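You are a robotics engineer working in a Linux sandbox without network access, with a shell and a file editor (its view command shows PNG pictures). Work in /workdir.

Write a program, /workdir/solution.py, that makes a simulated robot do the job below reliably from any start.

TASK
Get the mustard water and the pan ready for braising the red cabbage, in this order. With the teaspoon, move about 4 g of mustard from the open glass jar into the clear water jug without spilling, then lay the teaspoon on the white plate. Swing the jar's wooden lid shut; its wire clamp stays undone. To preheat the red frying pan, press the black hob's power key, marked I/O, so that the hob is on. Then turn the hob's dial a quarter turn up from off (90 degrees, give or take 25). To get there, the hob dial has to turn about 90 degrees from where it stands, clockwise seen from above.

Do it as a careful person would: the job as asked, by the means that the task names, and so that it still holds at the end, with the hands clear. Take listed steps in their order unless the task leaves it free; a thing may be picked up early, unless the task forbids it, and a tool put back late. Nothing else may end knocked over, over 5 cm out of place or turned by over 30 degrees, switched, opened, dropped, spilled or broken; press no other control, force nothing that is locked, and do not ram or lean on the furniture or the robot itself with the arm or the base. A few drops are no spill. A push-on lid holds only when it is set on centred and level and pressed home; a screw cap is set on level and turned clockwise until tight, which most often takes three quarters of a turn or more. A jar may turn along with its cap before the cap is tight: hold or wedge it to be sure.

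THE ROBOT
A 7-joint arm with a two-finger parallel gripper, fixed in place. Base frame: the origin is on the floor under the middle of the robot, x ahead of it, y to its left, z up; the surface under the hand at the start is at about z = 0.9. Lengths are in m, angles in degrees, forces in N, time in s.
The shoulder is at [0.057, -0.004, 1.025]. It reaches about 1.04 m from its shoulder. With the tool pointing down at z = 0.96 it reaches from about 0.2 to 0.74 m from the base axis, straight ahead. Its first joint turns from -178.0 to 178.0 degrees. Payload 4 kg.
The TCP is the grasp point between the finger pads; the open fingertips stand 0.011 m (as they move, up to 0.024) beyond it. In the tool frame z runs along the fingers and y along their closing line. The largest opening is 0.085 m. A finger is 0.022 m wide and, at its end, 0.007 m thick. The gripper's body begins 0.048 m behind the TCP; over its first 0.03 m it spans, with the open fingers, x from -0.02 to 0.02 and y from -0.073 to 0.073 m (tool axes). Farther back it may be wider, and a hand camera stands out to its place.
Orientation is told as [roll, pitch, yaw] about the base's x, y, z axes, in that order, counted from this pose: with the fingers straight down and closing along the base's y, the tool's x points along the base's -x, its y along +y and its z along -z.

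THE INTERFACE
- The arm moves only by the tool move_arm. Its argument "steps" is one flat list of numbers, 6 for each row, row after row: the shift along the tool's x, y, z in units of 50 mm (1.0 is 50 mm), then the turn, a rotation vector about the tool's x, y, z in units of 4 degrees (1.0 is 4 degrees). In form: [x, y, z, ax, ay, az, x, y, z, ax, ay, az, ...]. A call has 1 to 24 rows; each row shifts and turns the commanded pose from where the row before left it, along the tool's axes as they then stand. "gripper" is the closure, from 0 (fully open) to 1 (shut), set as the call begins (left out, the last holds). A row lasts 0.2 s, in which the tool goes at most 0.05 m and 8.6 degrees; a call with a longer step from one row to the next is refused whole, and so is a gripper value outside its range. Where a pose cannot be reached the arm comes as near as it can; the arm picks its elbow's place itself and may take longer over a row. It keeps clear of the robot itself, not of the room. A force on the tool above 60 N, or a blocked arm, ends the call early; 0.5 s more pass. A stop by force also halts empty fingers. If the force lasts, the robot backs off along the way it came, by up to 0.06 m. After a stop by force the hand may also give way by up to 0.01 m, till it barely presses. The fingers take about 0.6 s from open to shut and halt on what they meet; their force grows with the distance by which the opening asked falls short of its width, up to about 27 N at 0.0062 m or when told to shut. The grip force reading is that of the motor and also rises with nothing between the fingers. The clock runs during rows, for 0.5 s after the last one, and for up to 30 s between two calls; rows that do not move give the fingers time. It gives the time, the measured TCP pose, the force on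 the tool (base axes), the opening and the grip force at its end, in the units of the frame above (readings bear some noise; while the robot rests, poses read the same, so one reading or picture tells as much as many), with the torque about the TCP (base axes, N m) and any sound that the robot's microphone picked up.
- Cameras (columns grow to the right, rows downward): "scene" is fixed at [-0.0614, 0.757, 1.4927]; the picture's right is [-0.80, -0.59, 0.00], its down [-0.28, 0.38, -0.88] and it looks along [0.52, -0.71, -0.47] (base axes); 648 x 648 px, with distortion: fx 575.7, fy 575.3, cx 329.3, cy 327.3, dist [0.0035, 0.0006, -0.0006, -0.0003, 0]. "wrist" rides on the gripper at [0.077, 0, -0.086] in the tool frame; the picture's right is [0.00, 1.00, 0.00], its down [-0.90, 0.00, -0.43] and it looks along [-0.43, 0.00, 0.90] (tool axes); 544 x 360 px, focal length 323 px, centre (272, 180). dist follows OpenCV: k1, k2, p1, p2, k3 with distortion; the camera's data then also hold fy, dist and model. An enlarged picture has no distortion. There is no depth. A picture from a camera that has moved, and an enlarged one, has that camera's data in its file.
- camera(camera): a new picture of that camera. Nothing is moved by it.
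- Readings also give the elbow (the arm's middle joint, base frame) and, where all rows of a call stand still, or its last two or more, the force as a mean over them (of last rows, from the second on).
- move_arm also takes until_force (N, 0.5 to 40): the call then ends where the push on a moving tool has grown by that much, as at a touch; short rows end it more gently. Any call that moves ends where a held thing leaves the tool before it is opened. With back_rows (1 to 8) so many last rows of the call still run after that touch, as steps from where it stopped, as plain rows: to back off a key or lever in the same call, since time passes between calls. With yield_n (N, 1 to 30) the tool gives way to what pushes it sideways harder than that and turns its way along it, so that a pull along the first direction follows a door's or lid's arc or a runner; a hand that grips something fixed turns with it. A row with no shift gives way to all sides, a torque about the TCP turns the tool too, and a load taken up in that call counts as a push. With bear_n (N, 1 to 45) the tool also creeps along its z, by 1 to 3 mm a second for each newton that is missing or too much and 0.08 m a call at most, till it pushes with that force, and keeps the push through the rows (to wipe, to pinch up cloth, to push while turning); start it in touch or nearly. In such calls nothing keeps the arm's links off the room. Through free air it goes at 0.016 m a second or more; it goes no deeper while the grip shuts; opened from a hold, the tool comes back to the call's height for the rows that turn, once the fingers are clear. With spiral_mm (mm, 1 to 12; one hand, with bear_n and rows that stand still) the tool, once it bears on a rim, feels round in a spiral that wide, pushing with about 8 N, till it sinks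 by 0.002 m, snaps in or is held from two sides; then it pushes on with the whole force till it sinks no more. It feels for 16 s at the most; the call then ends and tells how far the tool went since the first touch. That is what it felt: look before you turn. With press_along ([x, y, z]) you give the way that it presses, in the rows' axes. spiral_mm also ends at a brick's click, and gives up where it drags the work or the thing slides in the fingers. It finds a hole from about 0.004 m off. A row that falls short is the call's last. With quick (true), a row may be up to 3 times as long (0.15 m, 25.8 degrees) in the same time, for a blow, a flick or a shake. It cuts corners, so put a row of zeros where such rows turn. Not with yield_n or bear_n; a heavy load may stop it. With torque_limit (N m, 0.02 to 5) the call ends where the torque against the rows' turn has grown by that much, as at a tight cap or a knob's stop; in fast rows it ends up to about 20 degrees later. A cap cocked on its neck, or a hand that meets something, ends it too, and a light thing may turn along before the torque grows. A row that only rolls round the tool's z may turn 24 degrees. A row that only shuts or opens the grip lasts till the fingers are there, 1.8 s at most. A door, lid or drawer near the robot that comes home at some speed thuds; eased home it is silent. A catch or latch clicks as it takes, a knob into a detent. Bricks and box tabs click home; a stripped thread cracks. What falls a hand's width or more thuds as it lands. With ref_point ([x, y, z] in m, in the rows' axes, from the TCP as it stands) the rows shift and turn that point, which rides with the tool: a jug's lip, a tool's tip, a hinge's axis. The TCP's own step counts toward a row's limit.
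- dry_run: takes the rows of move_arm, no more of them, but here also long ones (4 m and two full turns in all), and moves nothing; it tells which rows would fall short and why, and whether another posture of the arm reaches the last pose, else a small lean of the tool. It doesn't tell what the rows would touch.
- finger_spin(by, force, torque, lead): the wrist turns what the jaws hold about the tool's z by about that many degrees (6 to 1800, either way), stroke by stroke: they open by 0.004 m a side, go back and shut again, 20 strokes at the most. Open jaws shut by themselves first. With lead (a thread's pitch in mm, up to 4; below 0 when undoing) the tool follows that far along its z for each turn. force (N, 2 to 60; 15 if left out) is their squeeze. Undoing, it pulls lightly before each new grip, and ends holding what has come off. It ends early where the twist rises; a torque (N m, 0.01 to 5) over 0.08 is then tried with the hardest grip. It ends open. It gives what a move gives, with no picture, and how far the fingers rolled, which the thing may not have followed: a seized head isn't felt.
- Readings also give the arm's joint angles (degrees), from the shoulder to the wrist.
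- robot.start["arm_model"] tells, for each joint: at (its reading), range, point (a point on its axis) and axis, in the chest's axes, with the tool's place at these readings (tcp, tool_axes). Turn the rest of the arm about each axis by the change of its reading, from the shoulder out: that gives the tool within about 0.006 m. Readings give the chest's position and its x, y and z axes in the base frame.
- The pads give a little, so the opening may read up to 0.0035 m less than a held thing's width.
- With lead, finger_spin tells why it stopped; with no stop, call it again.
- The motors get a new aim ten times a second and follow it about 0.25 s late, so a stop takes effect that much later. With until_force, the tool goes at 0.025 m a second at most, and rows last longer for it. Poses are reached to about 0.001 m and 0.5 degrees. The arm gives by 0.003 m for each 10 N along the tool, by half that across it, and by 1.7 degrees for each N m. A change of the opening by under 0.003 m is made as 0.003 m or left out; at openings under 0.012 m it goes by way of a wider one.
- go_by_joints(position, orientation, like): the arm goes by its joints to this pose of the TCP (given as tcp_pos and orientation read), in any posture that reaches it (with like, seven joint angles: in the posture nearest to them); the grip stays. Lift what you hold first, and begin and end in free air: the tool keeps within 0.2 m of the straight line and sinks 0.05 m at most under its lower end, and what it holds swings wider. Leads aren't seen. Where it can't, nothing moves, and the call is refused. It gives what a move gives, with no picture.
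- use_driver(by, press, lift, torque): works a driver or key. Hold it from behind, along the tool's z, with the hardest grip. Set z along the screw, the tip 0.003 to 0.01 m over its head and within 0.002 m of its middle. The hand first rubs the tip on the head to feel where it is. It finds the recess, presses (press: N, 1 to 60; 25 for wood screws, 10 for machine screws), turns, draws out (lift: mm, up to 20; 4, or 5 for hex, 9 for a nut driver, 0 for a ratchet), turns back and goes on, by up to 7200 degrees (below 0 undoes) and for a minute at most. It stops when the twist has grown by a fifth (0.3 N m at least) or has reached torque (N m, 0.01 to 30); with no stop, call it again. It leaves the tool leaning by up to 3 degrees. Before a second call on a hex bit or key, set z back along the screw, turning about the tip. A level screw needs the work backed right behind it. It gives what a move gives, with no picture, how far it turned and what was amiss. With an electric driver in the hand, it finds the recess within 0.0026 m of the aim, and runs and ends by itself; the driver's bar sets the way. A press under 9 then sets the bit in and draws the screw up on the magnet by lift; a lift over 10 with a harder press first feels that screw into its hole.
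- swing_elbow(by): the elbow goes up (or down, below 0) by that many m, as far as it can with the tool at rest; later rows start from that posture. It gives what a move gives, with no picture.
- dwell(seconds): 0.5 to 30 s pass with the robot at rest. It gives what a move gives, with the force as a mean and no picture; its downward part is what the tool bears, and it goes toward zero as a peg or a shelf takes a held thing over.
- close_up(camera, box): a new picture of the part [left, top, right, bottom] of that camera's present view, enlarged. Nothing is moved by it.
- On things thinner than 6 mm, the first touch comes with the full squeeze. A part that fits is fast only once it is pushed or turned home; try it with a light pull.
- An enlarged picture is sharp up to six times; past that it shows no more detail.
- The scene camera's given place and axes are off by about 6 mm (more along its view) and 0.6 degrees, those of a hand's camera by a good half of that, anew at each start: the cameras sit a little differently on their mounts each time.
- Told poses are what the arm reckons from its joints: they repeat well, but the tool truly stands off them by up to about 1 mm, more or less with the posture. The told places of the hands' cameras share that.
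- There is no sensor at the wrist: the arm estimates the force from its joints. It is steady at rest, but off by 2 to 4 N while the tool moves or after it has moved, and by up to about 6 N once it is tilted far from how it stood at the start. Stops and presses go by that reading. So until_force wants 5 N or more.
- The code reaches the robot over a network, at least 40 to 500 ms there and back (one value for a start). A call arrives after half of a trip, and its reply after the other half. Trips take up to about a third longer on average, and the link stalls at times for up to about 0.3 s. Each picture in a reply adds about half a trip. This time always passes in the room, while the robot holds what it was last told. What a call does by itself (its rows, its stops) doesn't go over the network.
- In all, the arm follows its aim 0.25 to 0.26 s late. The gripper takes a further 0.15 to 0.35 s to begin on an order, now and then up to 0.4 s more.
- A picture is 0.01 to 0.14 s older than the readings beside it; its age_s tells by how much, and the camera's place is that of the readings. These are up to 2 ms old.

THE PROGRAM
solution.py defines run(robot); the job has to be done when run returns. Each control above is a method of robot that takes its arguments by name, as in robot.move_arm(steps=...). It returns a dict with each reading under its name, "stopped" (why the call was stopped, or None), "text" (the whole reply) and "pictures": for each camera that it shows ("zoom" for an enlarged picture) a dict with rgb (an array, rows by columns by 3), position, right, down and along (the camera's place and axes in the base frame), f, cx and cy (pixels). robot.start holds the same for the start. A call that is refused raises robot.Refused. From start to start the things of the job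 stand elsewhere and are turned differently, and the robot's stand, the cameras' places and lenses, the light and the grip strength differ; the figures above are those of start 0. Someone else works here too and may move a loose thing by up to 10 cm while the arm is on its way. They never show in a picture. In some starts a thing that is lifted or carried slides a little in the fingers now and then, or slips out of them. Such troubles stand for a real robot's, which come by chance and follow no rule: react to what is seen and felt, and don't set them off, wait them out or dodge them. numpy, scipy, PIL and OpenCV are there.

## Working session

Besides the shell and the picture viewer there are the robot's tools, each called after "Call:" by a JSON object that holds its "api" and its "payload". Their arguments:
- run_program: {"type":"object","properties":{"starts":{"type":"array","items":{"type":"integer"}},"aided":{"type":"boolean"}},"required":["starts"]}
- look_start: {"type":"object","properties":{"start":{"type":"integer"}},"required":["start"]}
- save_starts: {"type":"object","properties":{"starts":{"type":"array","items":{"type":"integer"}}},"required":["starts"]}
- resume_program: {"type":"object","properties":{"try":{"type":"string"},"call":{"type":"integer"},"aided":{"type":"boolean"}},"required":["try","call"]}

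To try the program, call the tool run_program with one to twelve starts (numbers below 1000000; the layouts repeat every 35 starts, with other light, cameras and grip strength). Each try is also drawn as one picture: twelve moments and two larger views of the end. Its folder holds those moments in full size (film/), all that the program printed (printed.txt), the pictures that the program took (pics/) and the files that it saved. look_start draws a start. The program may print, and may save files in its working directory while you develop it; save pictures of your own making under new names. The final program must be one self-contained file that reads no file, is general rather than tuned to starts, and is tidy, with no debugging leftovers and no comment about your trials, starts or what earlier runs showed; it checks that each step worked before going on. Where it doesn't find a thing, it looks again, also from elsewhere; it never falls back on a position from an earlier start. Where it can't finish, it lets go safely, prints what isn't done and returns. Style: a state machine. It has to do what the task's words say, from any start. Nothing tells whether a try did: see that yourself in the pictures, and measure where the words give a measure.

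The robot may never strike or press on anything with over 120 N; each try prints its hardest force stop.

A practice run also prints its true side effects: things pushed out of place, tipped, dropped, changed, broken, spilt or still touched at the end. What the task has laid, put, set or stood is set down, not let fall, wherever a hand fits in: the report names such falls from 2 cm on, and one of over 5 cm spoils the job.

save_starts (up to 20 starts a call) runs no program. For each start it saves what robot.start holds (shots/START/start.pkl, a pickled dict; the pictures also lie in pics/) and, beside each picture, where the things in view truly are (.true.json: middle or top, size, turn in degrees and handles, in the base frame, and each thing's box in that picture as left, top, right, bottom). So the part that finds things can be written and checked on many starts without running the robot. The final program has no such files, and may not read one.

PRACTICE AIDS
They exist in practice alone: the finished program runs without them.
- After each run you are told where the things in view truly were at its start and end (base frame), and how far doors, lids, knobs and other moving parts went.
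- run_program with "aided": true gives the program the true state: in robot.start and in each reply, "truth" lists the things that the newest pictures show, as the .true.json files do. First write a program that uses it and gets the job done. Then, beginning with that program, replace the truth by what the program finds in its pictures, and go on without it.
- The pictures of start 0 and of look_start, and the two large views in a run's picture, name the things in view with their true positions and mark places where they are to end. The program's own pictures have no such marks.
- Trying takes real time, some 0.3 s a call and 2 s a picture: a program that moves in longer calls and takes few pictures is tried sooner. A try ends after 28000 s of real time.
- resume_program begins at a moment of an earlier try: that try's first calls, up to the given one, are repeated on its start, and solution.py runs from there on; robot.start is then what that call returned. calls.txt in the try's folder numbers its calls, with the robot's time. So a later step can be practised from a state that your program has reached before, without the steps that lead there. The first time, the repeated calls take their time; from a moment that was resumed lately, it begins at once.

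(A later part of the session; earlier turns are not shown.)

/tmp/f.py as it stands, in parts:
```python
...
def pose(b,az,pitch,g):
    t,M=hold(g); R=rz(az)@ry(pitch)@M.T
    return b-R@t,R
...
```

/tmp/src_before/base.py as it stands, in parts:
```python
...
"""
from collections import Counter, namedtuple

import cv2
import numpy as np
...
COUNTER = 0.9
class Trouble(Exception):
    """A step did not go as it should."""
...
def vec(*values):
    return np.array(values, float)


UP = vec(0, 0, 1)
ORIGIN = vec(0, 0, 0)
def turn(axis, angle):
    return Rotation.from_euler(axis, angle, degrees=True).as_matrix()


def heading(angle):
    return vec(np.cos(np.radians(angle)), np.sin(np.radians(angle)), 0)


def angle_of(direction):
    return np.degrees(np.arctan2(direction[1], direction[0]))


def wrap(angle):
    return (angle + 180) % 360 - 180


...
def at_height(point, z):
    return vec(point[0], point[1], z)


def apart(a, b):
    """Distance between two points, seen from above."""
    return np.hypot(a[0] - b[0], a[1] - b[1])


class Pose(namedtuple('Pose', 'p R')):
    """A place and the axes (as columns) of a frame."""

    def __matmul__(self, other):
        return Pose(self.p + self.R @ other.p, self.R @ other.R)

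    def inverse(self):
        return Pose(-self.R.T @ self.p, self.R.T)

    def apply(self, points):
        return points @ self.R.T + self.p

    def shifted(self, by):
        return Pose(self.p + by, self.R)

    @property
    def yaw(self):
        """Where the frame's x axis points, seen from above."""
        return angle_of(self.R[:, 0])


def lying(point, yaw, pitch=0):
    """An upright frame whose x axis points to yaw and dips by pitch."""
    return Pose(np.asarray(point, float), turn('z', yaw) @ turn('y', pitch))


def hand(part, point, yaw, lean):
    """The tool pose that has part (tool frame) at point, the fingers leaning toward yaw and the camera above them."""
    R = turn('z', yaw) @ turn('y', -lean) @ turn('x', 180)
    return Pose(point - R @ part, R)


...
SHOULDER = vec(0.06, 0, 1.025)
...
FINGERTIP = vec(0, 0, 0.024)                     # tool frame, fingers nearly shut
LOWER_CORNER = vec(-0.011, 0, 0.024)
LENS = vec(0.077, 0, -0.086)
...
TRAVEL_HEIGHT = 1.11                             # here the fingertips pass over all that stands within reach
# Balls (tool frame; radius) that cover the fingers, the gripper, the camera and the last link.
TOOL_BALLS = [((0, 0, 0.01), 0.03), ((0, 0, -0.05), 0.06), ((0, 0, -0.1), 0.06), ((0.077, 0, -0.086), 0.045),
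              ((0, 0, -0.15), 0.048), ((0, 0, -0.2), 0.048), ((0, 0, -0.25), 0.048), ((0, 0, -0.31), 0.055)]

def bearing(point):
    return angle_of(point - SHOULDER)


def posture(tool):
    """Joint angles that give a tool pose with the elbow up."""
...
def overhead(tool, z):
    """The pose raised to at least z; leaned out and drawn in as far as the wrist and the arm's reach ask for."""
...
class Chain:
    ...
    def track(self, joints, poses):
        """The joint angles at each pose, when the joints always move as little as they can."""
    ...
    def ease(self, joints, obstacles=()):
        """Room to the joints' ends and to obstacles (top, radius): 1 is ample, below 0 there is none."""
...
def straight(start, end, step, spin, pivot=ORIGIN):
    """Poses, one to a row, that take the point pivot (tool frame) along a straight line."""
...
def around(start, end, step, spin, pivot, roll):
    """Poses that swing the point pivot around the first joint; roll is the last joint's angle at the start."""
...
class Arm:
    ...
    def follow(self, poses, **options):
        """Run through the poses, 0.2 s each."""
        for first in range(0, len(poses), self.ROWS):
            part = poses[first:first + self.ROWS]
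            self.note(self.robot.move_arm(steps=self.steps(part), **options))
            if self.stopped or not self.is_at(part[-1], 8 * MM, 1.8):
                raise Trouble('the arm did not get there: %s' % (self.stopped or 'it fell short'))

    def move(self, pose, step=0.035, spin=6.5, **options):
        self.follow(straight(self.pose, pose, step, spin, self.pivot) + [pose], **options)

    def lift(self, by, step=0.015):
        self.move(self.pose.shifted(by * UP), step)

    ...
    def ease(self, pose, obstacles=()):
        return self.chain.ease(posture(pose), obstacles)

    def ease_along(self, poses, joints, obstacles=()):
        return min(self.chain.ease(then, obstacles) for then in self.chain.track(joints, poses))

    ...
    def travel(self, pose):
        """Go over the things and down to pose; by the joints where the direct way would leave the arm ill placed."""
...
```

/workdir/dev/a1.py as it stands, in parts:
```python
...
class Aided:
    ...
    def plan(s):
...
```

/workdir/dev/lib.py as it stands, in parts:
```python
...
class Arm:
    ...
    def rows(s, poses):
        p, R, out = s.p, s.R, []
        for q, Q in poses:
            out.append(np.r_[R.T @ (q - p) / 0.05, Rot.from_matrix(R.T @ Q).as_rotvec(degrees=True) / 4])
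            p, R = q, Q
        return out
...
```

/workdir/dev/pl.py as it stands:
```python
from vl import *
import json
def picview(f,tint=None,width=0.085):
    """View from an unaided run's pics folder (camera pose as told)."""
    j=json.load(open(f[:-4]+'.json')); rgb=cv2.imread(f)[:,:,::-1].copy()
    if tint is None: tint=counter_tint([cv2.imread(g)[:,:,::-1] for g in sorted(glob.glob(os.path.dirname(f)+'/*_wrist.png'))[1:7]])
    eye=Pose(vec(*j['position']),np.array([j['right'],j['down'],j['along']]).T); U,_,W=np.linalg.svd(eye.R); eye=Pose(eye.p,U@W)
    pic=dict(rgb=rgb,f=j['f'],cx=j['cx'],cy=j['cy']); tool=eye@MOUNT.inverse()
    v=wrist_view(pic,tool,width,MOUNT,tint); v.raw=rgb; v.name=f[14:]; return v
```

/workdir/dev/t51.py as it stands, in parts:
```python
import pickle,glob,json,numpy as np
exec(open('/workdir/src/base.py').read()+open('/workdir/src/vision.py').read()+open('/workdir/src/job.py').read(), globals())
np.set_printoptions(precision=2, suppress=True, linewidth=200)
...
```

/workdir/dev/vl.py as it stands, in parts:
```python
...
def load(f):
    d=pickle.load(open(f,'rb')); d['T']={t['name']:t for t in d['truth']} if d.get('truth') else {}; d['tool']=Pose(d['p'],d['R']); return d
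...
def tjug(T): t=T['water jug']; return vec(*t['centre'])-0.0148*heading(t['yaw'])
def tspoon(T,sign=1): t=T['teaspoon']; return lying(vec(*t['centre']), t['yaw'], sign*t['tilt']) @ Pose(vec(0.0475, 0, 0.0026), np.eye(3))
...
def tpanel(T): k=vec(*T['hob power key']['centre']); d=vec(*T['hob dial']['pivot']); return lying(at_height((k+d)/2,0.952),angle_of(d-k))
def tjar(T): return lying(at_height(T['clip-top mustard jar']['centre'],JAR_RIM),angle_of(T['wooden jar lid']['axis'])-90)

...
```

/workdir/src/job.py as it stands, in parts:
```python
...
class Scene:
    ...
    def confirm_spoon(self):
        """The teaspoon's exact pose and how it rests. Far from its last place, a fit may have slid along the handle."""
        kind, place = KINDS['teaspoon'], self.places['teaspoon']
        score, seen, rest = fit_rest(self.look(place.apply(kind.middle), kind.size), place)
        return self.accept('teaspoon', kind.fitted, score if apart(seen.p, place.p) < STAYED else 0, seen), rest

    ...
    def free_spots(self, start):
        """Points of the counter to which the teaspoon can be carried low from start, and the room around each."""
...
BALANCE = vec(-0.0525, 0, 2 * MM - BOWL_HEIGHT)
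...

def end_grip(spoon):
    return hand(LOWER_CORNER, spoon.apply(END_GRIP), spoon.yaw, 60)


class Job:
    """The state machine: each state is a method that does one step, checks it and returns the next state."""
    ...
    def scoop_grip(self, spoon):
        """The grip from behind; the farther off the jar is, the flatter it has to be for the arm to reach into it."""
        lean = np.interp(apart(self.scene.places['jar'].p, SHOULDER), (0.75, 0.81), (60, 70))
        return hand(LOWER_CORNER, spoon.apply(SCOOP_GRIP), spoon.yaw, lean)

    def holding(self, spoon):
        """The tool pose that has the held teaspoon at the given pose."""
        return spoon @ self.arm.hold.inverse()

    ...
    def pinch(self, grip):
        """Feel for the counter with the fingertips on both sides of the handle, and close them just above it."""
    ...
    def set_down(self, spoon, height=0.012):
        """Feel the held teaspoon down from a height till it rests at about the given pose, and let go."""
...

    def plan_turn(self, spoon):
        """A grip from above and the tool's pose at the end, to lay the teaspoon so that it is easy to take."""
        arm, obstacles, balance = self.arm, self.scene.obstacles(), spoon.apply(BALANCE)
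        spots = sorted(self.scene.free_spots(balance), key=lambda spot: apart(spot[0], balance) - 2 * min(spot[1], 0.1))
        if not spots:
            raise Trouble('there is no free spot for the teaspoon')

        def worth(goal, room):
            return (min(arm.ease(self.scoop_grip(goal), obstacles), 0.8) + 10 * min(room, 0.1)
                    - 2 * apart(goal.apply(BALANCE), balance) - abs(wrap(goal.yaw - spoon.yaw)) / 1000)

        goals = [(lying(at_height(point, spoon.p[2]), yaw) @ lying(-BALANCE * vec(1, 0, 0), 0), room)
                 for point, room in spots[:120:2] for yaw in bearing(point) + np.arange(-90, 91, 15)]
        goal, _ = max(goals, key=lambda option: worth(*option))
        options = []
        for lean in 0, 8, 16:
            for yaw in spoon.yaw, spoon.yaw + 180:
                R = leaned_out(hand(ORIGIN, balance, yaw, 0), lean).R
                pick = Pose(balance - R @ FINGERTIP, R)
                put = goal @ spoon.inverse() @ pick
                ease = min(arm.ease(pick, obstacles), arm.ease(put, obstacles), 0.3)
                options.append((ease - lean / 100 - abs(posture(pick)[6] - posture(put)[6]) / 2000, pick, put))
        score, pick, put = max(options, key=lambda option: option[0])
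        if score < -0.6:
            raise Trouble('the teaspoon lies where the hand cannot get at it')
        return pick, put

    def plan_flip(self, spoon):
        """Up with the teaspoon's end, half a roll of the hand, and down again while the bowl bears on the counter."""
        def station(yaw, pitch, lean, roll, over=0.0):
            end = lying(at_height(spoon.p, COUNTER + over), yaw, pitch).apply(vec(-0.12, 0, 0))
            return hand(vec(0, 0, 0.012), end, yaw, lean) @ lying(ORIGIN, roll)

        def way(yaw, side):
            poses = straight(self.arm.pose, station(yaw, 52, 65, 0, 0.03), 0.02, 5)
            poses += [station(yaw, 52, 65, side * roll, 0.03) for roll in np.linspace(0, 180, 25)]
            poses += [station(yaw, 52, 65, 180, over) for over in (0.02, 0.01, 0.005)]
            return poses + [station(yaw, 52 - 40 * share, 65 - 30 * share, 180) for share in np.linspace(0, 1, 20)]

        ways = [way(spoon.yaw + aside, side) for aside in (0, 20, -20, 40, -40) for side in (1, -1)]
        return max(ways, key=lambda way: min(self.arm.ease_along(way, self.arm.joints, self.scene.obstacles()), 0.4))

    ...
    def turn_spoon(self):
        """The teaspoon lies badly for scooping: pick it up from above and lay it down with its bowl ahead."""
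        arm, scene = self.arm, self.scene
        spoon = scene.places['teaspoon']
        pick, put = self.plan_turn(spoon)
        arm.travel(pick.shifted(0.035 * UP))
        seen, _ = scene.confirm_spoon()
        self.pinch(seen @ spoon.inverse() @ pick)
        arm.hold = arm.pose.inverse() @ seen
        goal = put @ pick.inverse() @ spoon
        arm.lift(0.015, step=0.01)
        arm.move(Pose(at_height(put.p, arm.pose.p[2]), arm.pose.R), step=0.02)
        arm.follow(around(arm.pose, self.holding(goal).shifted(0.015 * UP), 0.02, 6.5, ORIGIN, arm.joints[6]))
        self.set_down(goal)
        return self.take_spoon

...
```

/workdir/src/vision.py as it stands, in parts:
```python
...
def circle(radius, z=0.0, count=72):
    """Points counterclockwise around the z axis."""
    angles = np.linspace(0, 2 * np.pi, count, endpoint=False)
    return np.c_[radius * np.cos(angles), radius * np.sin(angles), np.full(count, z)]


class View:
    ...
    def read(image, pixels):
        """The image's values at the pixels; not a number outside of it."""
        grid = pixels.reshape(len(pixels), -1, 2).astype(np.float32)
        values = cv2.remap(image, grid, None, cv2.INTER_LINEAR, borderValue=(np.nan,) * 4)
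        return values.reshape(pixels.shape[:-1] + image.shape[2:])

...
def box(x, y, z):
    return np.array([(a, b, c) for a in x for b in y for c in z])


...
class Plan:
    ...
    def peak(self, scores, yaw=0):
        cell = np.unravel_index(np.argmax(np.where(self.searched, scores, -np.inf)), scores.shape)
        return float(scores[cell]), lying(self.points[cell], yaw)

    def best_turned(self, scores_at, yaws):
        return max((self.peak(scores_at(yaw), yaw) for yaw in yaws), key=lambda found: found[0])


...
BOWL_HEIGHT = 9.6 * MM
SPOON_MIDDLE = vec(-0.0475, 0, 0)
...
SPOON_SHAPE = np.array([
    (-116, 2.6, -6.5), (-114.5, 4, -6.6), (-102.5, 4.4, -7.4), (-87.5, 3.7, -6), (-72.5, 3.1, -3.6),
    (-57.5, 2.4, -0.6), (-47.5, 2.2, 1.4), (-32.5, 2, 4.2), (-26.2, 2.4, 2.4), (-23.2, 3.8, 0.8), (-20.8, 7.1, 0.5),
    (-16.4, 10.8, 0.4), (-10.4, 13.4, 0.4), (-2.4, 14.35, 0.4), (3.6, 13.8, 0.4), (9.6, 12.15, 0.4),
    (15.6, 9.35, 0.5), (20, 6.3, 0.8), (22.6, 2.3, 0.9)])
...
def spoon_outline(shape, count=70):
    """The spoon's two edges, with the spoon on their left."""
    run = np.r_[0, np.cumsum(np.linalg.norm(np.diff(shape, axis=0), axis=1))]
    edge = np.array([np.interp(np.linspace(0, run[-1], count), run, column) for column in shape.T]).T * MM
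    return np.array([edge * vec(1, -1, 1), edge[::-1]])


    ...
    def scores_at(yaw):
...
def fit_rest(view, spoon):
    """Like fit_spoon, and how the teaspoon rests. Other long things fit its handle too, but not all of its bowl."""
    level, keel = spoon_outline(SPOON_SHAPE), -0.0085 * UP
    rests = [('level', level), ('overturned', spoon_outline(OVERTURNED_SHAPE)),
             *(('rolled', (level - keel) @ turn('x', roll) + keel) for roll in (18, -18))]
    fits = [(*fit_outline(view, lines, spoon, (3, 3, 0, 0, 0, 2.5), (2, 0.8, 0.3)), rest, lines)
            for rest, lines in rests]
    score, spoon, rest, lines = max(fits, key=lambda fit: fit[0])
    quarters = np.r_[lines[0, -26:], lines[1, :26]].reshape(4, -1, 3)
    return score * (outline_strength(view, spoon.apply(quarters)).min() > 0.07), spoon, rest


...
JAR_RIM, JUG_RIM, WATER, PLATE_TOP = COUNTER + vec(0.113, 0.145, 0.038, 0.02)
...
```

```bash
cd /workdir && python - <<'EOF'
s=open('src/job.py').read()
old=s[s.index('    def plan_turn(self, spoon):'):s.index('    def plan_flip(self, spoon):')]
new='''    def plan_turn(self, spoon):
        """A grip from above that leans away from what stands near, and where to lay the teaspoon to take it easily."""
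        arm, obstacles, balance = self.arm, self.scene.obstacles(), spoon.apply(BALANCE)
        spots = sorted(self.scene.free_spots(balance), key=lambda spot: apart(spot[0], balance) - 2 * min(spot[1], 0.1))
        grips, goals = [], []
        for back, lean, roll in product((0, 180), (0, 20, 40), (0, 8, -8, 16, -16)):
            grip = Pose(BALANCE, turn('x', roll)) @ hand(LOWER_CORNER if lean else FINGERTIP, ORIGIN, back, lean)
            grips.append((2 * min(arm.ease(spoon @ grip, obstacles), 0.3) - lean / 150 - abs(roll) / 50, grip))
        for (point, room), aside in product(spots[:120:2], range(-90, 91, 15)):
            goal = lying(at_height(point, spoon.p[2]), bearing(point) + aside) @ lying(-BALANCE * vec(1, 0, 0), 0)
            effort = 2 * apart(point, balance) + abs(wrap(goal.yaw - spoon.yaw)) / 1000
            goals.append((min(arm.ease(self.scoop_grip(goal), obstacles), 0.8) + 10 * min(room, 0.1) - effort, goal))
        plans = [(grip_worth + goal_worth + 2 * min(arm.ease(goal @ grip, obstacles), 0.3), grip, goal)
                 for (grip_worth, grip), (goal_worth, goal) in product(ranked(grips)[:4], ranked(goals)[:300])]
        for _, grip, goal in ranked(plans):
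            if min(arm.ease(spoon @ grip, obstacles), arm.ease(goal @ grip, obstacles)) > -1:
                return grip, goal
        raise Trouble('the teaspoon lies where the hand cannot get at it')

'''
s=s.replace(old,new)
old=s[s.index("        pick, put = self.plan_turn(spoon)\n"):s.index("        self.set_down(goal)\n")]
new='''        grip, goal = self.plan_turn(spoon)
        arm.travel((spoon @ grip).shifted(0.035 * UP))
        spoon, _ = scene.confirm_spoon()
        self.pinch(spoon @ grip)
        arm.hold = arm.pose.inverse() @ spoon
        arm.lift(0.015, step=0.01)
        arm.move(arm.pose.shifted(goal.apply(BALANCE) - spoon.apply(BALANCE)), step=0.02)
        arm.follow(around(arm.pose, self.holding(goal).shifted(0.015 * UP), 0.02, 6.5, ORIGIN, arm.joints[6]))
'''
s=s.replace(old,new)
s=s.replace('''def end_grip(spoon):''','''def ranked(options):
    """Tuples that begin with a score, the best first."""
    return sorted(options, key=lambda option: -option[0])


def end_grip(spoon):''')
open('src/job.py','w').write(s)
s=open('src/base.py').read()
s=s.replace("from collections import Counter, namedtuple\n","from collections import Counter, namedtuple\nfrom itertools import product\n")
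open('src/base.py','w').write(s)
EOF
cd dev && cat > sim.py <<'EOF'
from pl import *
exec(open('/workdir/src/job.py').read(), globals())
class Fake:
    class Refused(Exception): pass
    def __init__(s,n): s.start=pickle.load(open('/workdir/shots/%d/start.pkl'%n,'rb')); s.start.setdefault('stopped',None); s.start.setdefault('text','')
COUNTERS=pickle.load(open('/tmp/counters.pkl','rb'))
def grid(x,y,z,n=5): return box(np.linspace(*x,n),np.linspace(*y,n),np.linspace(*z,n))
def body(open_):
    w=0.0425 if open_ else 0.012
    P=[grid((-.011,.011),(s*w,s*(w+.014)),(-.03,.011)) for s in (1,-1)]+[grid((-.02,.02),(-.073,.073),(-.078,-.045),7)]
    P+=[circle(0.045,z,16) for z in np.arange(-.08,-.33,-.015)]+[grid((.06,.1),(-.02,.02),(-.11,-.07)),grid((-.065,-.045),(-.02,.02),(-.11,-.07))]
    return np.vstack(P)
OPEN,SHUT=body(1),body(0)
def jug_clear(P,jug):
    Q=jug.inverse().apply(P); r=np.hypot(Q[:,0],Q[:,1]); up=np.maximum(Q[:,2],0)
    d=np.hypot(np.maximum(r-0.06,0),up)-np.where((r<0.06)&(up==0),0.06-r,0)
    h=np.sqrt((Q[:,0]-np.clip(Q[:,0],0,0.095))**2+Q[:,1]**2+(Q[:,2]-np.clip(Q[:,2],-0.11,-0.015))**2)-0.007
    sp=np.linalg.norm(Q-vec(-0.064,0,-0.005),axis=1)-0.008
    return min(d.min(),h.min(),sp.min())
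def setup(n):
    T={t['name']:t for t in json.load(open('/workdir/shots/%d/pics/000_scene.true.json'%n))['things']}
    job=Job(Fake(n)); sc=job.scene; sc.counter=COUNTERS[n]
    sc.places=dict(jug=lying(at_height(tjug(T),JUG_RIM),T['water jug']['yaw']),jar=tjar(T),hob=tpanel(T),plate=lying(at_height(T['side plate']['centre'],PLATE_TOP),0))
    s=tspoon(T); return job,lying(at_height(s.p,COUNTER+BOWL_HEIGHT),s.yaw),T
EOF
cat > t87.py <<'EOF'
from sim import *
rng=np.random.default_rng(int(sys.argv[1])); rows=[]
for trial in range(int(sys.argv[2])):
    n=trial%30; job,spoon,T=setup(n); sc,arm=job.scene,job.arm; jug=sc.places['jug']; pts,room=sc.counter
    if trial>=30 or sys.argv[1]!='0':
        for _ in range(1000):
            mid=spoon.apply(SPOON_MIDDLE)+rng.uniform(0.05,0.1)*heading(rng.uniform(0,360))
            if rng.random()<0.5: mid=at_height(jug.p,mid[2])+rng.uniform(0.1,0.2)*heading(rng.uniform(0,150))
            s=lying(mid,rng.uniform(0,360))@lying(-SPOON_MIDDLE,0); L=s.apply(spoon_outline(SPOON_SHAPE,12)).reshape(-1,3)
            fr=[room[np.argmin(np.linalg.norm(pts[:,:2]-p[:2],axis=1))] for p in L]
            if min(fr)>0.005 and min(apart(p,jug.p) for p in L)>0.08 and jug_clear(L+0.05*UP,jug)>0.015: spoon=s; break
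    first=spoon; turns=0; worst=9; je=9; res='ok'; info=[]; t0=time.time()
    while arm.ease(job.scoop_grip(spoon),sc.obstacles())<0.3:
        turns+=1
        if turns>3: res='loop'; break
        try: grip,goal=job.plan_turn(spoon)
        except Trouble: res='refused'; break
        pick,put=spoon@grip,goal@grip
        down=straight(overhead(pick,TRAVEL_HEIGHT),pick.shifted(0.035*UP),0.02,5)
        a=pick.shifted(0.015*UP); b=a.shifted(goal.apply(BALANCE)-spoon.apply(BALANCE)); way=[pick]+straight(a,b,0.02,5)
        q=arm.chain.track(posture(pick),way); way2=around(b,put.shifted(0.015*UP),0.02,6.5,ORIGIN,q[-1][6]); q+=arm.chain.track(q[-1],way2)
        up=straight(put.shifted(0.03*UP),overhead(put,TRAVEL_HEIGHT),0.02,5)
        cl=[min(jug_clear(p.apply(B),jug) for p in W) for W,B in ((down+up,OPEN),(way,SHUT),(way2,SHUT))]
        worst=min(worst,*cl); je=min(je,min(map(arm.chain.ease,q)))
        info.append('tilt %.0f e %.2f d %.2f cl %s'%(np.degrees(np.arccos(-grip.R[2,2])),arm.ease(pick,sc.obstacles()),apart(a.p,b.p),np.array(cl)*1000)); spoon=goal
    b=first.apply(BALANCE); rows.append((res,turns,worst,je))
    if res!='ok' or turns>1 or worst<0.012 or je<0 or (trial<30 and sys.argv[1]=='0' and turns): print(n,res,turns,b[:2],'jug %.2f at %.0f yaw %.0f'%(apart(b,jug.p),angle_of(jug.p-b),first.yaw),'je %.2f'%je,info,'%.1fs'%(time.time()-t0))
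print(Counter((r[0],r[1]) for r in rows),np.sort([r[2] for r in rows])[:8]*1000)
EOF
(python t87.py 0 120 > /tmp/a0.txt 2>&1 &); python t87.py 1 120 > /tmp/a1.txt 2>&1; sleep 20; cat /tmp/a0.txt /tmp/a1.txt
```

```text
0 ok 1 [0.26 0.3 ] jug 0.23 at -71 yaw -101 je 0.43 ['tilt 0 e 0.42 d 0.08 cl [77.89 75.66 82.9 ]'] 0.7s
1 ok 1 [0.32 0.43] jug 0.30 at -88 yaw 22 je 1.00 ['tilt 0 e 1.00 d 0.01 cl [161.64 161.64 165.93]'] 0.8s
2 ok 1 [0.29 0.48] jug 0.37 at -84 yaw -48 je 1.00 ['tilt 0 e 1.00 d 0.05 cl [209.76 201.94 209.15]'] 0.8s
3 ok 1 [0.29 0.31] jug 0.22 at -77 yaw 121 je 1.00 ['tilt 0 e 1.00 d 0.04 cl [ 89.04  89.12 128.26]'] 0.7s
4 ok 1 [0.38 0.6 ] jug 0.40 at -92 yaw 148 je 0.48 ['tilt 0 e 0.57 d 0.01 cl [261.19 267.22 272.19]'] 0.9s
5 ok 1 [0.42 0.41] jug 0.42 at -99 yaw -95 je 0.96 ['tilt 0 e 0.95 d 0.00 cl [220.62 219.35 219.42]'] 0.8s
6 ok 1 [0.3 0.5] jug 0.46 at -89 yaw -66 je 1.00 ['tilt 0 e 1.00 d 0.04 cl [296.61 296.61 306.19]'] 0.8s
7 ok 1 [0.24 0.39] jug 0.31 at -71 yaw 85 je 1.00 ['tilt 0 e 1.00 d 0.05 cl [145.56 145.55 150.35]'] 0.8s
8 ok 1 [0.23 0.47] jug 0.34 at -68 yaw 56 je 1.00 ['tilt 0 e 1.00 d 0.06 cl [211.42 209.89 207.87]'] 0.8s
9 ok 1 [0.41 0.4 ] jug 0.28 at -98 yaw 96 je 1.00 ['tilt 0 e 1.00 d 0.02 cl [115.33 121.77 115.45]'] 0.8s
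10 ok 1 [0.35 0.4 ] jug 0.20 at -100 yaw 142 je 1.00 ['tilt 0 e 0.88 d 0.09 cl [ 62.86  62.86 148.09]'] 0.8s
12 ok 1 [0.38 0.13] jug 0.24 at -103 yaw -43 je 1.00 ['tilt 0 e 1.00 d 0.03 cl [104.77 104.77 121.24]'] 0.9s
14 ok 1 [0.27 0.29] jug 0.19 at -73 yaw 101 je 1.00 ['tilt 0 e 0.69 d 0.07 cl [ 63.45  63.45 125.85]'] 0.7s
15 ok 1 [0.4  0.44] jug 0.40 at -99 yaw -129 je 1.00 ['tilt 0 e 1.00 d 0.01 cl [278.4  278.4  280.05]'] 0.8s
16 ok 1 [0.23 0.25] jug 0.23 at -50 yaw 92 je 1.00 ['tilt 0 e 1.00 d 0.12 cl [102.73 102.73 121.32]'] 0.6s
17 ok 1 [0.42 0.52] jug 0.25 at -122 yaw -83 je 1.00 ['tilt 0 e 1.00 d 0.01 cl [102.1  103.7  104.11]'] 0.8s
Traceback (most recent call last):
  File "/workdir/dev/t87.py", line 4, in <module>
    n=trial%30; job,spoon,T=setup(n); sc,arm=job.scene,job.arm; jug=sc.places['jug']; pts,room=sc.counter
                            ~~~~~^^^
  File "/workdir/dev/sim.py", line 23, in setup
    sc.places=dict(jug=lying(at_height(tjug(T),JUG_RIM),T['water jug']['yaw']),jar=tjar(T),hob=tpanel(T),plate=lying(at_height(T['side plate']['centre'],PLATE_TOP),0))
                                                                                               ~~~~~~^^^
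  File "/workdir/dev/vl.py", line 49, in tpanel
    def tpanel(T): k=vec(*T['hob power key']['centre']); d=vec(*T['hob dial']['pivot']); return lying(at_height((k+d)/2,0.952),angle_of(d-k))
                          ~^^^^^^^^^^^^^^^^^
KeyError: 'hob power key'
10 ok 1 [0.28 0.33] jug 0.13 at -75 yaw 64 je -2.94 ['tilt 43 e -0.24 d 0.11 cl [32.97 49.74 89.98]'] 0.6s
11 ok 1 [0.49 0.04] jug 0.15 at -163 yaw -132 je -1.03 ['tilt 43 e 0.32 d 0.07 cl [58.54 70.14 98.89]'] 0.8s
13 ok 1 [0.38 0.36] jug 0.11 at -109 yaw 123 je -10.07 ['tilt 43 e -0.97 d 0.12 cl [ 0.45 26.73  1.22]'] 0.7s
17 ok 1 [0.37 0.39] jug 0.12 at -140 yaw 113 je -9.87 ['tilt 43 e -0.65 d 0.11 cl [ 9.21 23.31  0.86]'] 0.8s
Traceback (most recent call last):
  File "/workdir/dev/t87.py", line 4, in <module>
    n=trial%30; job,spoon,T=setup(n); sc,arm=job.scene,job.arm; jug=sc.places['jug']; pts,room=sc.counter
                            ~~~~~^^^
  File "/workdir/dev/sim.py", line 23, in setup
    sc.places=dict(jug=lying(at_height(tjug(T),JUG_RIM),T['water jug']['yaw']),jar=tjar(T),hob=tpanel(T),plate=lying(at_height(T['side plate']['centre'],PLATE_TOP),0))
                                                                                               ~~~~~~^^^
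  File "/workdir/dev/vl.py", line 49, in tpanel
    def tpanel(T): k=vec(*T['hob power key']['centre']); d=vec(*T['hob dial']['pivot']); return lying(at_height((k+d)/2,0.952),angle_of(d-k))
                          ~^^^^^^^^^^^^^^^^^
KeyError: 'hob power key'
```

```bash
cd /workdir && python - <<'EOF'
s=open('src/job.py').read()
old=s[s.index('    def plan_turn(self, spoon):'):s.index('    def plan_flip(self, spoon):')]
new='''    def plan_turn(self, spoon):
        """A grip from above that leans away from what stands near, and where to lay the teaspoon to take it easily.

        A leaning hand swings wide when it turns, so it rather takes the teaspoon out into the open first.
        """
        arm, obstacles, balance = self.arm, self.scene.obstacles(), spoon.apply(BALANCE)
        spots = sorted(self.scene.free_spots(balance), key=lambda spot: apart(spot[0], balance) - 2 * min(spot[1], 0.1))
        grips, plans = [], []
        for back, lean, roll in product((0, 180), (0, 20, 40), (0, 8, -8, 16, -16)):
            grip = Pose(BALANCE, turn('x', roll)) @ hand(LOWER_CORNER if lean else FINGERTIP, ORIGIN, back, lean)
            ease = min(arm.ease(spoon @ grip, obstacles), 0.3)
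            grips.append((2 * ease - lean / 150 - abs(roll) / 50, ease, np.hypot(lean, roll), grip))
        grips.sort(key=lambda option: -option[0])
        for (point, room), by in product(spots[:120:3], range(-180, 180, 15)):
            goal = lying(at_height(point, spoon.p[2]), spoon.yaw + by) @ lying(-BALANCE * vec(1, 0, 0), 0)
            gain = (np.clip(arm.ease(self.scoop_grip(goal), obstacles), 0, 0.8) + 10 * min(room, 0.1)
                    - 2 * apart(point, balance))
            for worth, pick, tilt, grip in grips[:4]:
                put = min(arm.ease(goal @ grip, obstacles), 0.3)
                if min(pick, put) > -1:
                    plans.append((worth + gain + 2 * put - abs(by) * (1 + tilt ** 2 / 40) / 1000, grip, goal))
        if not plans:
            raise Trouble('the teaspoon lies where the hand cannot get at it')
        return max(plans, key=lambda plan: plan[0])[1:]

'''
s=s.replace(old,new)
s=s.replace('''def ranked(options):
    """Tuples that begin with a score, the best first."""
    return sorted(options, key=lambda option: -option[0])


''','')
open('src/job.py','w').write(s)
EOF
cd dev && python - <<'EOF'
s=open('sim.py').read()
s=s.replace("    job=Job(Fake(n))","""    if 'hob power key' not in T or 'hob dial' not in T:
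        Z={t['name']:t for t in json.load(open('/workdir/shots/0/pics/000_scene.true.json'))['things']}; by=vec(*T['clip-top mustard jar']['centre'])-vec(*Z['clip-top mustard jar']['centre'])
        T['hob power key']=dict(centre=Z['hob power key']['centre']+by); T['hob dial']=dict(pivot=Z['hob dial']['pivot']+by)
    job=Job(Fake(n))""")
open('sim.py','w').write(s)
s=open('t87.py').read()
s=s.replace("turns>1 or worst<0.012 or je<0 or (trial<30 and sys.argv[1]=='0' and turns)","turns>2 or worst<0.012 or je<0 or (trial==27 and sys.argv[1]=='0')")
open('t87.py','w').write(s)
EOF
(python t87.py 0 150 > /tmp/a0.txt 2>&1 &); python t87.py 1 150 > /tmp/a1.txt 2>&1; sleep 20; cat /tmp/a0.txt /tmp/a1.txt
```

```text
27 ok 2 [0.43 0.24] jug 0.14 at -122 yaw -153 je -0.10 ['tilt 41 e -0.09 d 0.13 cl [ 54.66  62.45 110.47]', 'tilt 0 e 1.00 d 0.00 cl [78.91 78.91 81.38]'] 2.8s
9 ok 1 [0.35 0.23] jug 0.11 at -83 yaw -26 je 1.00 ['tilt 43 e -0.72 d 0.10 cl [ 10.99  33.19 116.6 ]'] 0.9s
4 loop 4 [0.42 0.63] jug 0.43 at -98 yaw -132 je 1.00 ['tilt 20 e 1.00 d 0.01 cl [282.29 282.58 282.89]', 'tilt 20 e 1.00 d 0.00 cl [282.29 281.6  282.89]', 'tilt 20 e 1.00 d 0.00 cl [282.29 281.6  282.89]'] 5.8s
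12 ok 2 [0.34 0.04] jug 0.14 at -97 yaw 41 je -0.36 ['tilt 25 e -0.41 d 0.20 cl [ 36.63  46.08 230.79]', 'tilt 0 e 1.00 d 0.09 cl [203.83 203.83 272.65]'] 3.3s
23 ok 1 [0.26 0.17] jug 0.17 at -74 yaw -127 je 1.00 ['tilt 0 e 0.18 d 0.15 cl [  6.64   6.64 104.32]'] 1.2s
29 ok 1 [0.37 0.21] jug 0.13 at -104 yaw 154 je 1.00 ['tilt 43 e -0.20 d 0.10 cl [-6.31 -0.59 95.64]'] 1.3s
17 ok 1 [0.38 0.44] jug 0.16 at -128 yaw 139 je -5.36 ['tilt 25 e 0.40 d 0.21 cl [ 48.    49.98 151.91]'] 1.7s
18 ok 2 [0.37 0.22] jug 0.13 at -100 yaw -140 je -0.06 ['tilt 43 e -0.06 d 0.08 cl [ 39.85  56.12 111.47]', 'tilt 0 e 0.99 d 0.04 cl [66.96 66.96 92.67]'] 2.6s
14 ok 1 [0.23 0.18] jug 0.12 at -38 yaw 72 je -1.54 ['tilt 25 e -0.87 d 0.26 cl [  6.62  10.81 108.75]'] 0.8s
29 refused 1 [0.43 0.13] jug 0.10 at -150 yaw -82 je 9.00 [] 1.7s
Counter({('ok', 1): 115, ('ok', 0): 24, ('ok', 2): 9, ('loop', 4): 1, ('refused', 1): 1}) [-6.31  6.62  6.64 10.99 15.75 16.25 18.4  18.61]
10 ok 1 [0.28 0.33] jug 0.13 at -75 yaw 64 je -250.87 ['tilt 25 e -0.76 d 0.22 cl [ 27.67  37.41 135.44]'] 1.4s
13 ok 1 [0.38 0.36] jug 0.11 at -109 yaw 123 je -2.61 ['tilt 43 e -0.97 d 0.11 cl [  0.45  26.73 106.22]'] 1.4s
17 ok 1 [0.37 0.39] jug 0.12 at -140 yaw 113 je -0.07 ['tilt 43 e -0.65 d 0.16 cl [ 9.21 10.9  47.41]'] 1.7s
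28 ok 2 [0.24 0.26] jug 0.13 at -28 yaw 94 je -0.13 ['tilt 41 e -0.33 d 0.18 cl [-6.09  5.72 97.36]', 'tilt 0 e 1.00 d 0.06 cl [63.93 63.93 95.8 ]'] 2.6s
5 ok 2 [0.34 0.11] jug 0.12 at -81 yaw -155 je 0.08 ['tilt 43 e -0.57 d 0.09 cl [-4.76 -1.22 85.67]', 'tilt 0 e 1.00 d 0.08 cl [40.01 40.01 80.69]'] 3.1s
4 ok 1 [0.25 0.27] jug 0.13 at -32 yaw 61 je -0.08 ['tilt 16 e -0.45 d 0.26 cl [ 23.4   23.4  173.31]'] 0.7s
21 ok 2 [0.38 0.21] jug 0.11 at -86 yaw -153 je 0.07 ['tilt 43 e -0.82 d 0.10 cl [  1.86  21.39 104.52]', 'tilt 0 e 1.00 d 0.00 cl [69.6  69.6  69.92]'] 2.5s
23 refused 1 [0.41 0.03] jug 0.11 at -164 yaw -60 je 9.00 [] 1.3s
27 ok 1 [0.42 0.21] jug 0.12 at -123 yaw 6 je 0.09 ['tilt 25 e -0.94 d 0.22 cl [  9.59  18.73 205.94]'] 1.2s
29 ok 1 [0.34 0.21] jug 0.13 at -91 yaw -0 je 1.00 ['tilt 16 e -0.51 d 0.15 cl [ -5.09  -3.83 126.73]'] 1.2s
29 ok 1 [0.35 0.2 ] jug 0.12 at -99 yaw 153 je 1.00 ['tilt 43 e -0.51 d 0.09 cl [-6.87  6.41 67.6 ]'] 1.1s
Counter({('ok', 1): 117, ('ok', 0): 23, ('ok', 2): 9, ('refused', 1): 1}) [-6.87 -6.09 -5.09 -4.76  0.45  1.86  9.21  9.59]
```

```bash
cd /workdir && python - <<'EOF'
s=open('src/job.py').read()
old=s[s.index('    def plan_turn(self, spoon):'):s.index('    def plan_flip(self, spoon):')]
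new='''    def grips_from_above(self, spoon):
        """The best grips (in the teaspoon's frame) and their worth; they lean away from what stands near."""
        options = []
        for back, lean, roll in product((0, 180), (0, 20, 40), (0, 8, -8, 16, -16)):
            grip = Pose(BALANCE, turn('x', roll)) @ hand(LOWER_CORNER if lean else FINGERTIP, ORIGIN, back, lean)
            ease = min(self.arm.ease(spoon @ grip, self.scene.obstacles()), 0.3)
            if ease > -1:
                options.append((2 * ease - lean / 150 - abs(roll) / 50, grip))
        return sorted(options, key=lambda option: -option[0])[:6]

    def plan_turn(self, spoon):
        """A grip, and where to lay the teaspoon so that it is easy to take, or at least lies in the open."""
        arm, obstacles, balance = self.arm, self.scene.obstacles(), spoon.apply(BALANCE)
        spots = sorted(self.scene.free_spots(balance), key=lambda spot: apart(spot[0], balance) - 2 * min(spot[1], 0.1))
        grips, plans = self.grips_from_above(spoon), []
        if not grips or not spots:
            raise Trouble('the teaspoon lies where the hand cannot get at it')

        def laid(point, room, yaw):
            goal = lying(at_height(point, spoon.p[2]), yaw) @ lying(-BALANCE * vec(1, 0, 0), 0)
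            ease = max(arm.ease(self.scoop_grip(goal), obstacles), 0.3 - 3 * abs(apart(point, SHOULDER) - 0.5))
            return min(ease, 0.8) + 10 * min(room, 0.1) - 2 * apart(point, balance), goal

        for by in range(-180, 180, 15):
            gain, goal = best_of(laid(*spot, spoon.yaw + by) for spot in spots[:120:2])
            for worth, grip in grips:
                start = (spoon @ grip).shifted(goal.apply(BALANCE) - balance)
                way = around(start, goal @ grip, 0.04, 12, ORIGIN, posture(start)[6])
                ease = min(arm.ease_along(way, posture(start), obstacles), 0.3)
                plans.append((gain + worth + 2 * ease - len(way) / 100, grip, goal))
        return best_of(plans)[1:]

'''
s=s.replace(old,new)
open('src/job.py','w').write(s)
s=open('src/base.py').read()
s=s.replace('''class Pose(namedtuple''','''def best_of(options):
    """Of some tuples that begin with a score, the one that scores highest."""
    return max(options, key=lambda option: option[0])


class Pose(namedtuple''')
s=s.replace('''TOOL_BALLS = [((0, 0, 0.01), 0.03), ((0, 0, -0.05), 0.06), ((0, 0, -0.1), 0.06), ((0.077, 0, -0.086), 0.045),
              ((0, 0, -0.15), 0.048), ((0, 0, -0.2), 0.048), ((0, 0, -0.25), 0.048), ((0, 0, -0.31), 0.055)]''','''TOOL_BALLS = [((0, 0, 0.01), 0.03), ((0, 0.04, -0.055), 0.04), ((0, -0.04, -0.055), 0.04), ((0, 0, -0.1), 0.06),
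              (LENS, 0.045), *(((0, 0, z), 0.048) for z in (-0.15, -0.2, -0.25)), ((0, 0, -0.31), 0.055)]''')
open('src/base.py','w').write(s)
s=open('src/vision.py').read()
s=s.replace("max((self.peak(scores_at(yaw), yaw) for yaw in yaws), key=lambda found: found[0])","best_of(self.peak(scores_at(yaw), yaw) for yaw in yaws)")
s=s.replace("max(fits, key=lambda fit: fit[0])","best_of(fits)")
open('src/vision.py','w').write(s)
EOF
cd dev; (python t87.py 0 150 > /tmp/a0.txt 2>&1 &); python t87.py 1 150 > /tmp/a1.txt 2>&1; sleep 20; cat /tmp/a0.txt /tmp/a1.txt
```

```text
27 ok 1 [0.43 0.24] jug 0.14 at -122 yaw -153 je 1.00 ['tilt 16 e -0.50 d 0.07 cl [38.76 38.76 61.92]'] 1.6s
9 ok 1 [0.35 0.23] jug 0.11 at -83 yaw -26 je 1.00 ['tilt 43 e -0.72 d 0.10 cl [ 10.99  33.19 116.6 ]'] 0.6s
13 ok 1 [0.43 0.38] jug 0.15 at -125 yaw -12 je -0.20 ['tilt 40 e -0.42 d 0.10 cl [31.43 39.08 88.42]'] 1.4s
29 ok 1 [0.37 0.21] jug 0.13 at -104 yaw 154 je 1.00 ['tilt 43 e -0.57 d 0.11 cl [ -6.31  -0.59 100.76]'] 0.9s
17 ok 1 [0.38 0.44] jug 0.16 at -128 yaw 139 je -0.00 ['tilt 16 e -0.17 d 0.06 cl [48.42 50.06 52.33]'] 1.8s
18 ok 1 [0.37 0.22] jug 0.13 at -100 yaw -140 je -0.35 ['tilt 41 e -0.34 d 0.12 cl [39.17 53.81 94.12]'] 1.9s
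8 ok 1 [0.4  0.28] jug 0.14 at -108 yaw 170 je -0.09 ['tilt 43 e -0.57 d 0.16 cl [ 28.38  35.54 133.56]'] 1.5s
14 ok 1 [0.23 0.18] jug 0.12 at -38 yaw 72 je -1.89 ['tilt 43 e -0.84 d 0.26 cl [10.87 26.32 52.4 ]'] 0.5s
17 ok 1 [0.41 0.38] jug 0.14 at -152 yaw -86 je -0.48 ['tilt 41 e -0.49 d 0.24 cl [ 29.42  24.73 106.83]'] 1.8s
29 refused 1 [0.43 0.13] jug 0.10 at -150 yaw -82 je 9.00 [] 0.0s
Counter({('ok', 1): 127, ('ok', 0): 22, ('refused', 1): 1}) [-6.31 10.87 10.99 17.51 18.4  18.85 19.7  21.28]
10 ok 1 [0.28 0.33] jug 0.13 at -75 yaw 64 je -0.17 ['tilt 25 e -0.76 d 0.10 cl [27.67 37.41 97.61]'] 1.4s
13 ok 2 [0.38 0.36] jug 0.11 at -109 yaw 123 je -9.68 ['tilt 43 e -0.97 d 0.12 cl [ 0.45 26.73 66.93]', 'tilt 0 e 1.00 d 0.00 cl [72.18 82.61 74.88]'] 1.9s
17 ok 1 [0.37 0.39] jug 0.12 at -140 yaw 113 je -440.51 ['tilt 43 e -0.94 d 0.23 cl [ 9.21 23.31 40.03]'] 0.7s
28 ok 1 [0.24 0.26] jug 0.13 at -28 yaw 94 je -4.42 ['tilt 41 e -0.45 d 0.27 cl [ -6.09   5.72 167.51]'] 1.1s
5 ok 1 [0.34 0.11] jug 0.12 at -81 yaw -155 je 0.08 ['tilt 43 e -0.88 d 0.13 cl [-4.76 -1.22 84.66]'] 0.8s
19 ok 1 [0.33 0.29] jug 0.15 at -87 yaw 90 je -0.19 ['tilt 40 e 0.01 d 0.12 cl [ 75.08  66.23 175.32]'] 1.6s
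28 ok 1 [0.37 0.33] jug 0.13 at -101 yaw 154 je -0.53 ['tilt 43 e -0.50 d 0.29 cl [ 23.31  23.31 259.17]'] 0.9s
21 refused 1 [0.38 0.21] jug 0.11 at -86 yaw -153 je 9.00 [] 0.0s
23 refused 1 [0.41 0.03] jug 0.11 at -164 yaw -60 je 9.00 [] 0.0s
16 ok 1 [0.5  0.14] jug 0.13 at -150 yaw -15 je -0.05 ['tilt 41 e -0.21 d 0.30 cl [ 28.74  46.41 200.93]'] 1.5s
27 ok 1 [0.42 0.21] jug 0.12 at -123 yaw 6 je -0.72 ['tilt 41 e -0.69 d 0.14 cl [ 13.98  30.49 128.14]'] 1.1s
29 ok 1 [0.34 0.21] jug 0.13 at -91 yaw -0 je 0.88 ['tilt 43 e -0.96 d 0.11 cl [-6.39  2.05 74.51]'] 1.4s
29 ok 1 [0.35 0.2 ] jug 0.12 at -99 yaw 153 je 1.00 ['tilt 43 e -0.79 d 0.13 cl [ -6.87   6.41 124.79]'] 0.6s
Counter({('ok', 1): 125, ('ok', 0): 21, ('ok', 2): 2, ('refused', 1): 2}) [-6.87 -6.39 -6.09 -4.76  0.45  9.21 13.64 13.98]
```

```bash
cd /workdir && python - <<'EOF'
s=open('src/job.py').read()
s=s.replace('''            if ease > -1:
                options.append''','''            if ease > -1 and self.arm.ease(spoon @ grip) > -0.1:
                options.append''')
old=s[s.index("            for worth, grip in grips:\n"):s.index("        return best_of(plans)[1:]")]
new='''            for worth, grip in grips:
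                across, round_about = way_of_turn(spoon @ grip, goal @ grip, 0.06, 12)
                postures = arm.chain.track(posture(spoon @ grip), across + round_about)
                ease = min(0.3, *map(arm.chain.ease, postures[:len(across)]),
                           *(arm.chain.ease(joints, obstacles) for joints in postures[len(across):]))
                plans.append((gain + worth + 2 * ease - len(round_about) / 100, grip, goal))
'''
s=s.replace(old,new)
s=s.replace('''def end_grip(spoon):''','''def way_of_turn(start, end, step, spin):
    """The poses that take the hand across to where it ends, and those that then turn it."""
    there = Pose(end.p, start.R)
    return straight(start, there, step, spin), around(there, end, step, spin, ORIGIN, posture(start)[6])


def end_grip(spoon):''')
old=s[s.index("        arm.move(arm.pose.shifted(goal.apply(BALANCE)"):s.index("        self.set_down(goal)\n")]
new='''        for poses in way_of_turn(arm.pose, self.holding(goal).shifted(0.015 * UP), 0.02, 6.5):
            arm.follow(poses + poses[-1:])
'''
s=s.replace(old,new)
open('src/job.py','w').write(s)
s=open('dev/t87.py').read()
old=s[s.index("        a=pick.shifted"):s.index("        up=straight")]
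new='''        a=pick.shifted(0.015*UP); b=put.shifted(0.015*UP); way,way2=way_of_turn(a,b,0.02,6.5); q=arm.chain.track(posture(pick),way+way2)
'''
open('dev/t87.py','w').write(s.replace(old,new))
EOF
cd dev; (python t87.py 0 150 > /tmp/a0.txt 2>&1 &); python t87.py 1 150 > /tmp/a1.txt 2>&1; sleep 25; cat /tmp/a0.txt /tmp/a1.txt
```

```text
27 ok 1 [0.43 0.24] jug 0.14 at -122 yaw -153 je 1.00 ['tilt 16 e -0.50 d 0.06 cl [38.76 58.3  60.6 ]'] 1.7s
9 ok 1 [0.35 0.23] jug 0.11 at -83 yaw -26 je 1.00 ['tilt 43 e -0.72 d 0.10 cl [ 10.99  49.01 116.6 ]'] 0.8s
29 ok 1 [0.37 0.21] jug 0.13 at -104 yaw 154 je 1.00 ['tilt 43 e -0.57 d 0.11 cl [ -6.31   8.86 101.62]'] 1.1s
18 ok 1 [0.37 0.22] jug 0.13 at -100 yaw -140 je -0.20 ['tilt 43 e -0.06 d 0.11 cl [ 39.85  72.55 104.79]'] 1.7s
14 refused 1 [0.23 0.18] jug 0.12 at -38 yaw 72 je 9.00 [] 0.0s
29 refused 1 [0.43 0.13] jug 0.10 at -150 yaw -82 je 9.00 [] 0.0s
Counter({('ok', 1): 125, ('ok', 0): 22, ('refused', 1): 2, ('ok', 2): 1}) [-6.31 10.99 14.37 18.28 18.4  18.85 19.7  21.28]
10 ok 1 [0.28 0.33] jug 0.13 at -75 yaw 64 je -0.21 ['tilt 25 e -0.76 d 0.11 cl [27.67 48.7  98.32]'] 0.6s
13 ok 1 [0.38 0.36] jug 0.11 at -109 yaw 123 je -10.06 ['tilt 43 e -0.97 d 0.09 cl [ 0.45 43.71 -4.42]'] 0.6s
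17 ok 1 [0.37 0.39] jug 0.12 at -140 yaw 113 je 0.04 ['tilt 43 e -0.94 d 0.29 cl [  9.21  -1.46 121.43]'] 0.7s
28 ok 2 [0.24 0.26] jug 0.13 at -28 yaw 94 je 0.05 ['tilt 40 e -0.81 d 0.16 cl [-6.9  13.66 29.26]', 'tilt 0 e 1.00 d 0.03 cl [77.66 78.59 77.66]'] 2.2s
5 ok 1 [0.34 0.11] jug 0.12 at -81 yaw -155 je 0.13 ['tilt 43 e -0.88 d 0.16 cl [ -4.76  16.01 119.8 ]'] 0.8s
4 ok 1 [0.25 0.27] jug 0.13 at -32 yaw 61 je -0.03 ['tilt 25 e -0.95 d 0.15 cl [24.37 29.92 84.06]'] 0.9s
21 refused 1 [0.38 0.21] jug 0.11 at -86 yaw -153 je 9.00 [] 0.0s
23 refused 1 [0.41 0.03] jug 0.11 at -164 yaw -60 je 9.00 [] 0.0s
16 ok 1 [0.5  0.14] jug 0.13 at -150 yaw -15 je -0.05 ['tilt 41 e -0.21 d 0.30 cl [ 28.74  46.48 202.17]'] 1.4s
27 ok 1 [0.42 0.21] jug 0.12 at -123 yaw 6 je -0.71 ['tilt 41 e -0.69 d 0.14 cl [ 13.98  46.76 128.14]'] 1.1s
29 ok 1 [0.34 0.21] jug 0.13 at -91 yaw -0 je 1.00 ['tilt 43 e -0.96 d 0.11 cl [-6.39  1.59 76.61]'] 1.1s
29 ok 1 [0.35 0.2 ] jug 0.12 at -99 yaw 153 je 1.00 ['tilt 43 e -0.79 d 0.13 cl [ -6.87  17.85 124.61]'] 1.1s
Counter({('ok', 1): 124, ('ok', 0): 21, ('ok', 2): 3, ('refused', 1): 2}) [-6.9  -6.87 -6.39 -4.76 -4.42 -1.46 13.98 14.34]
```

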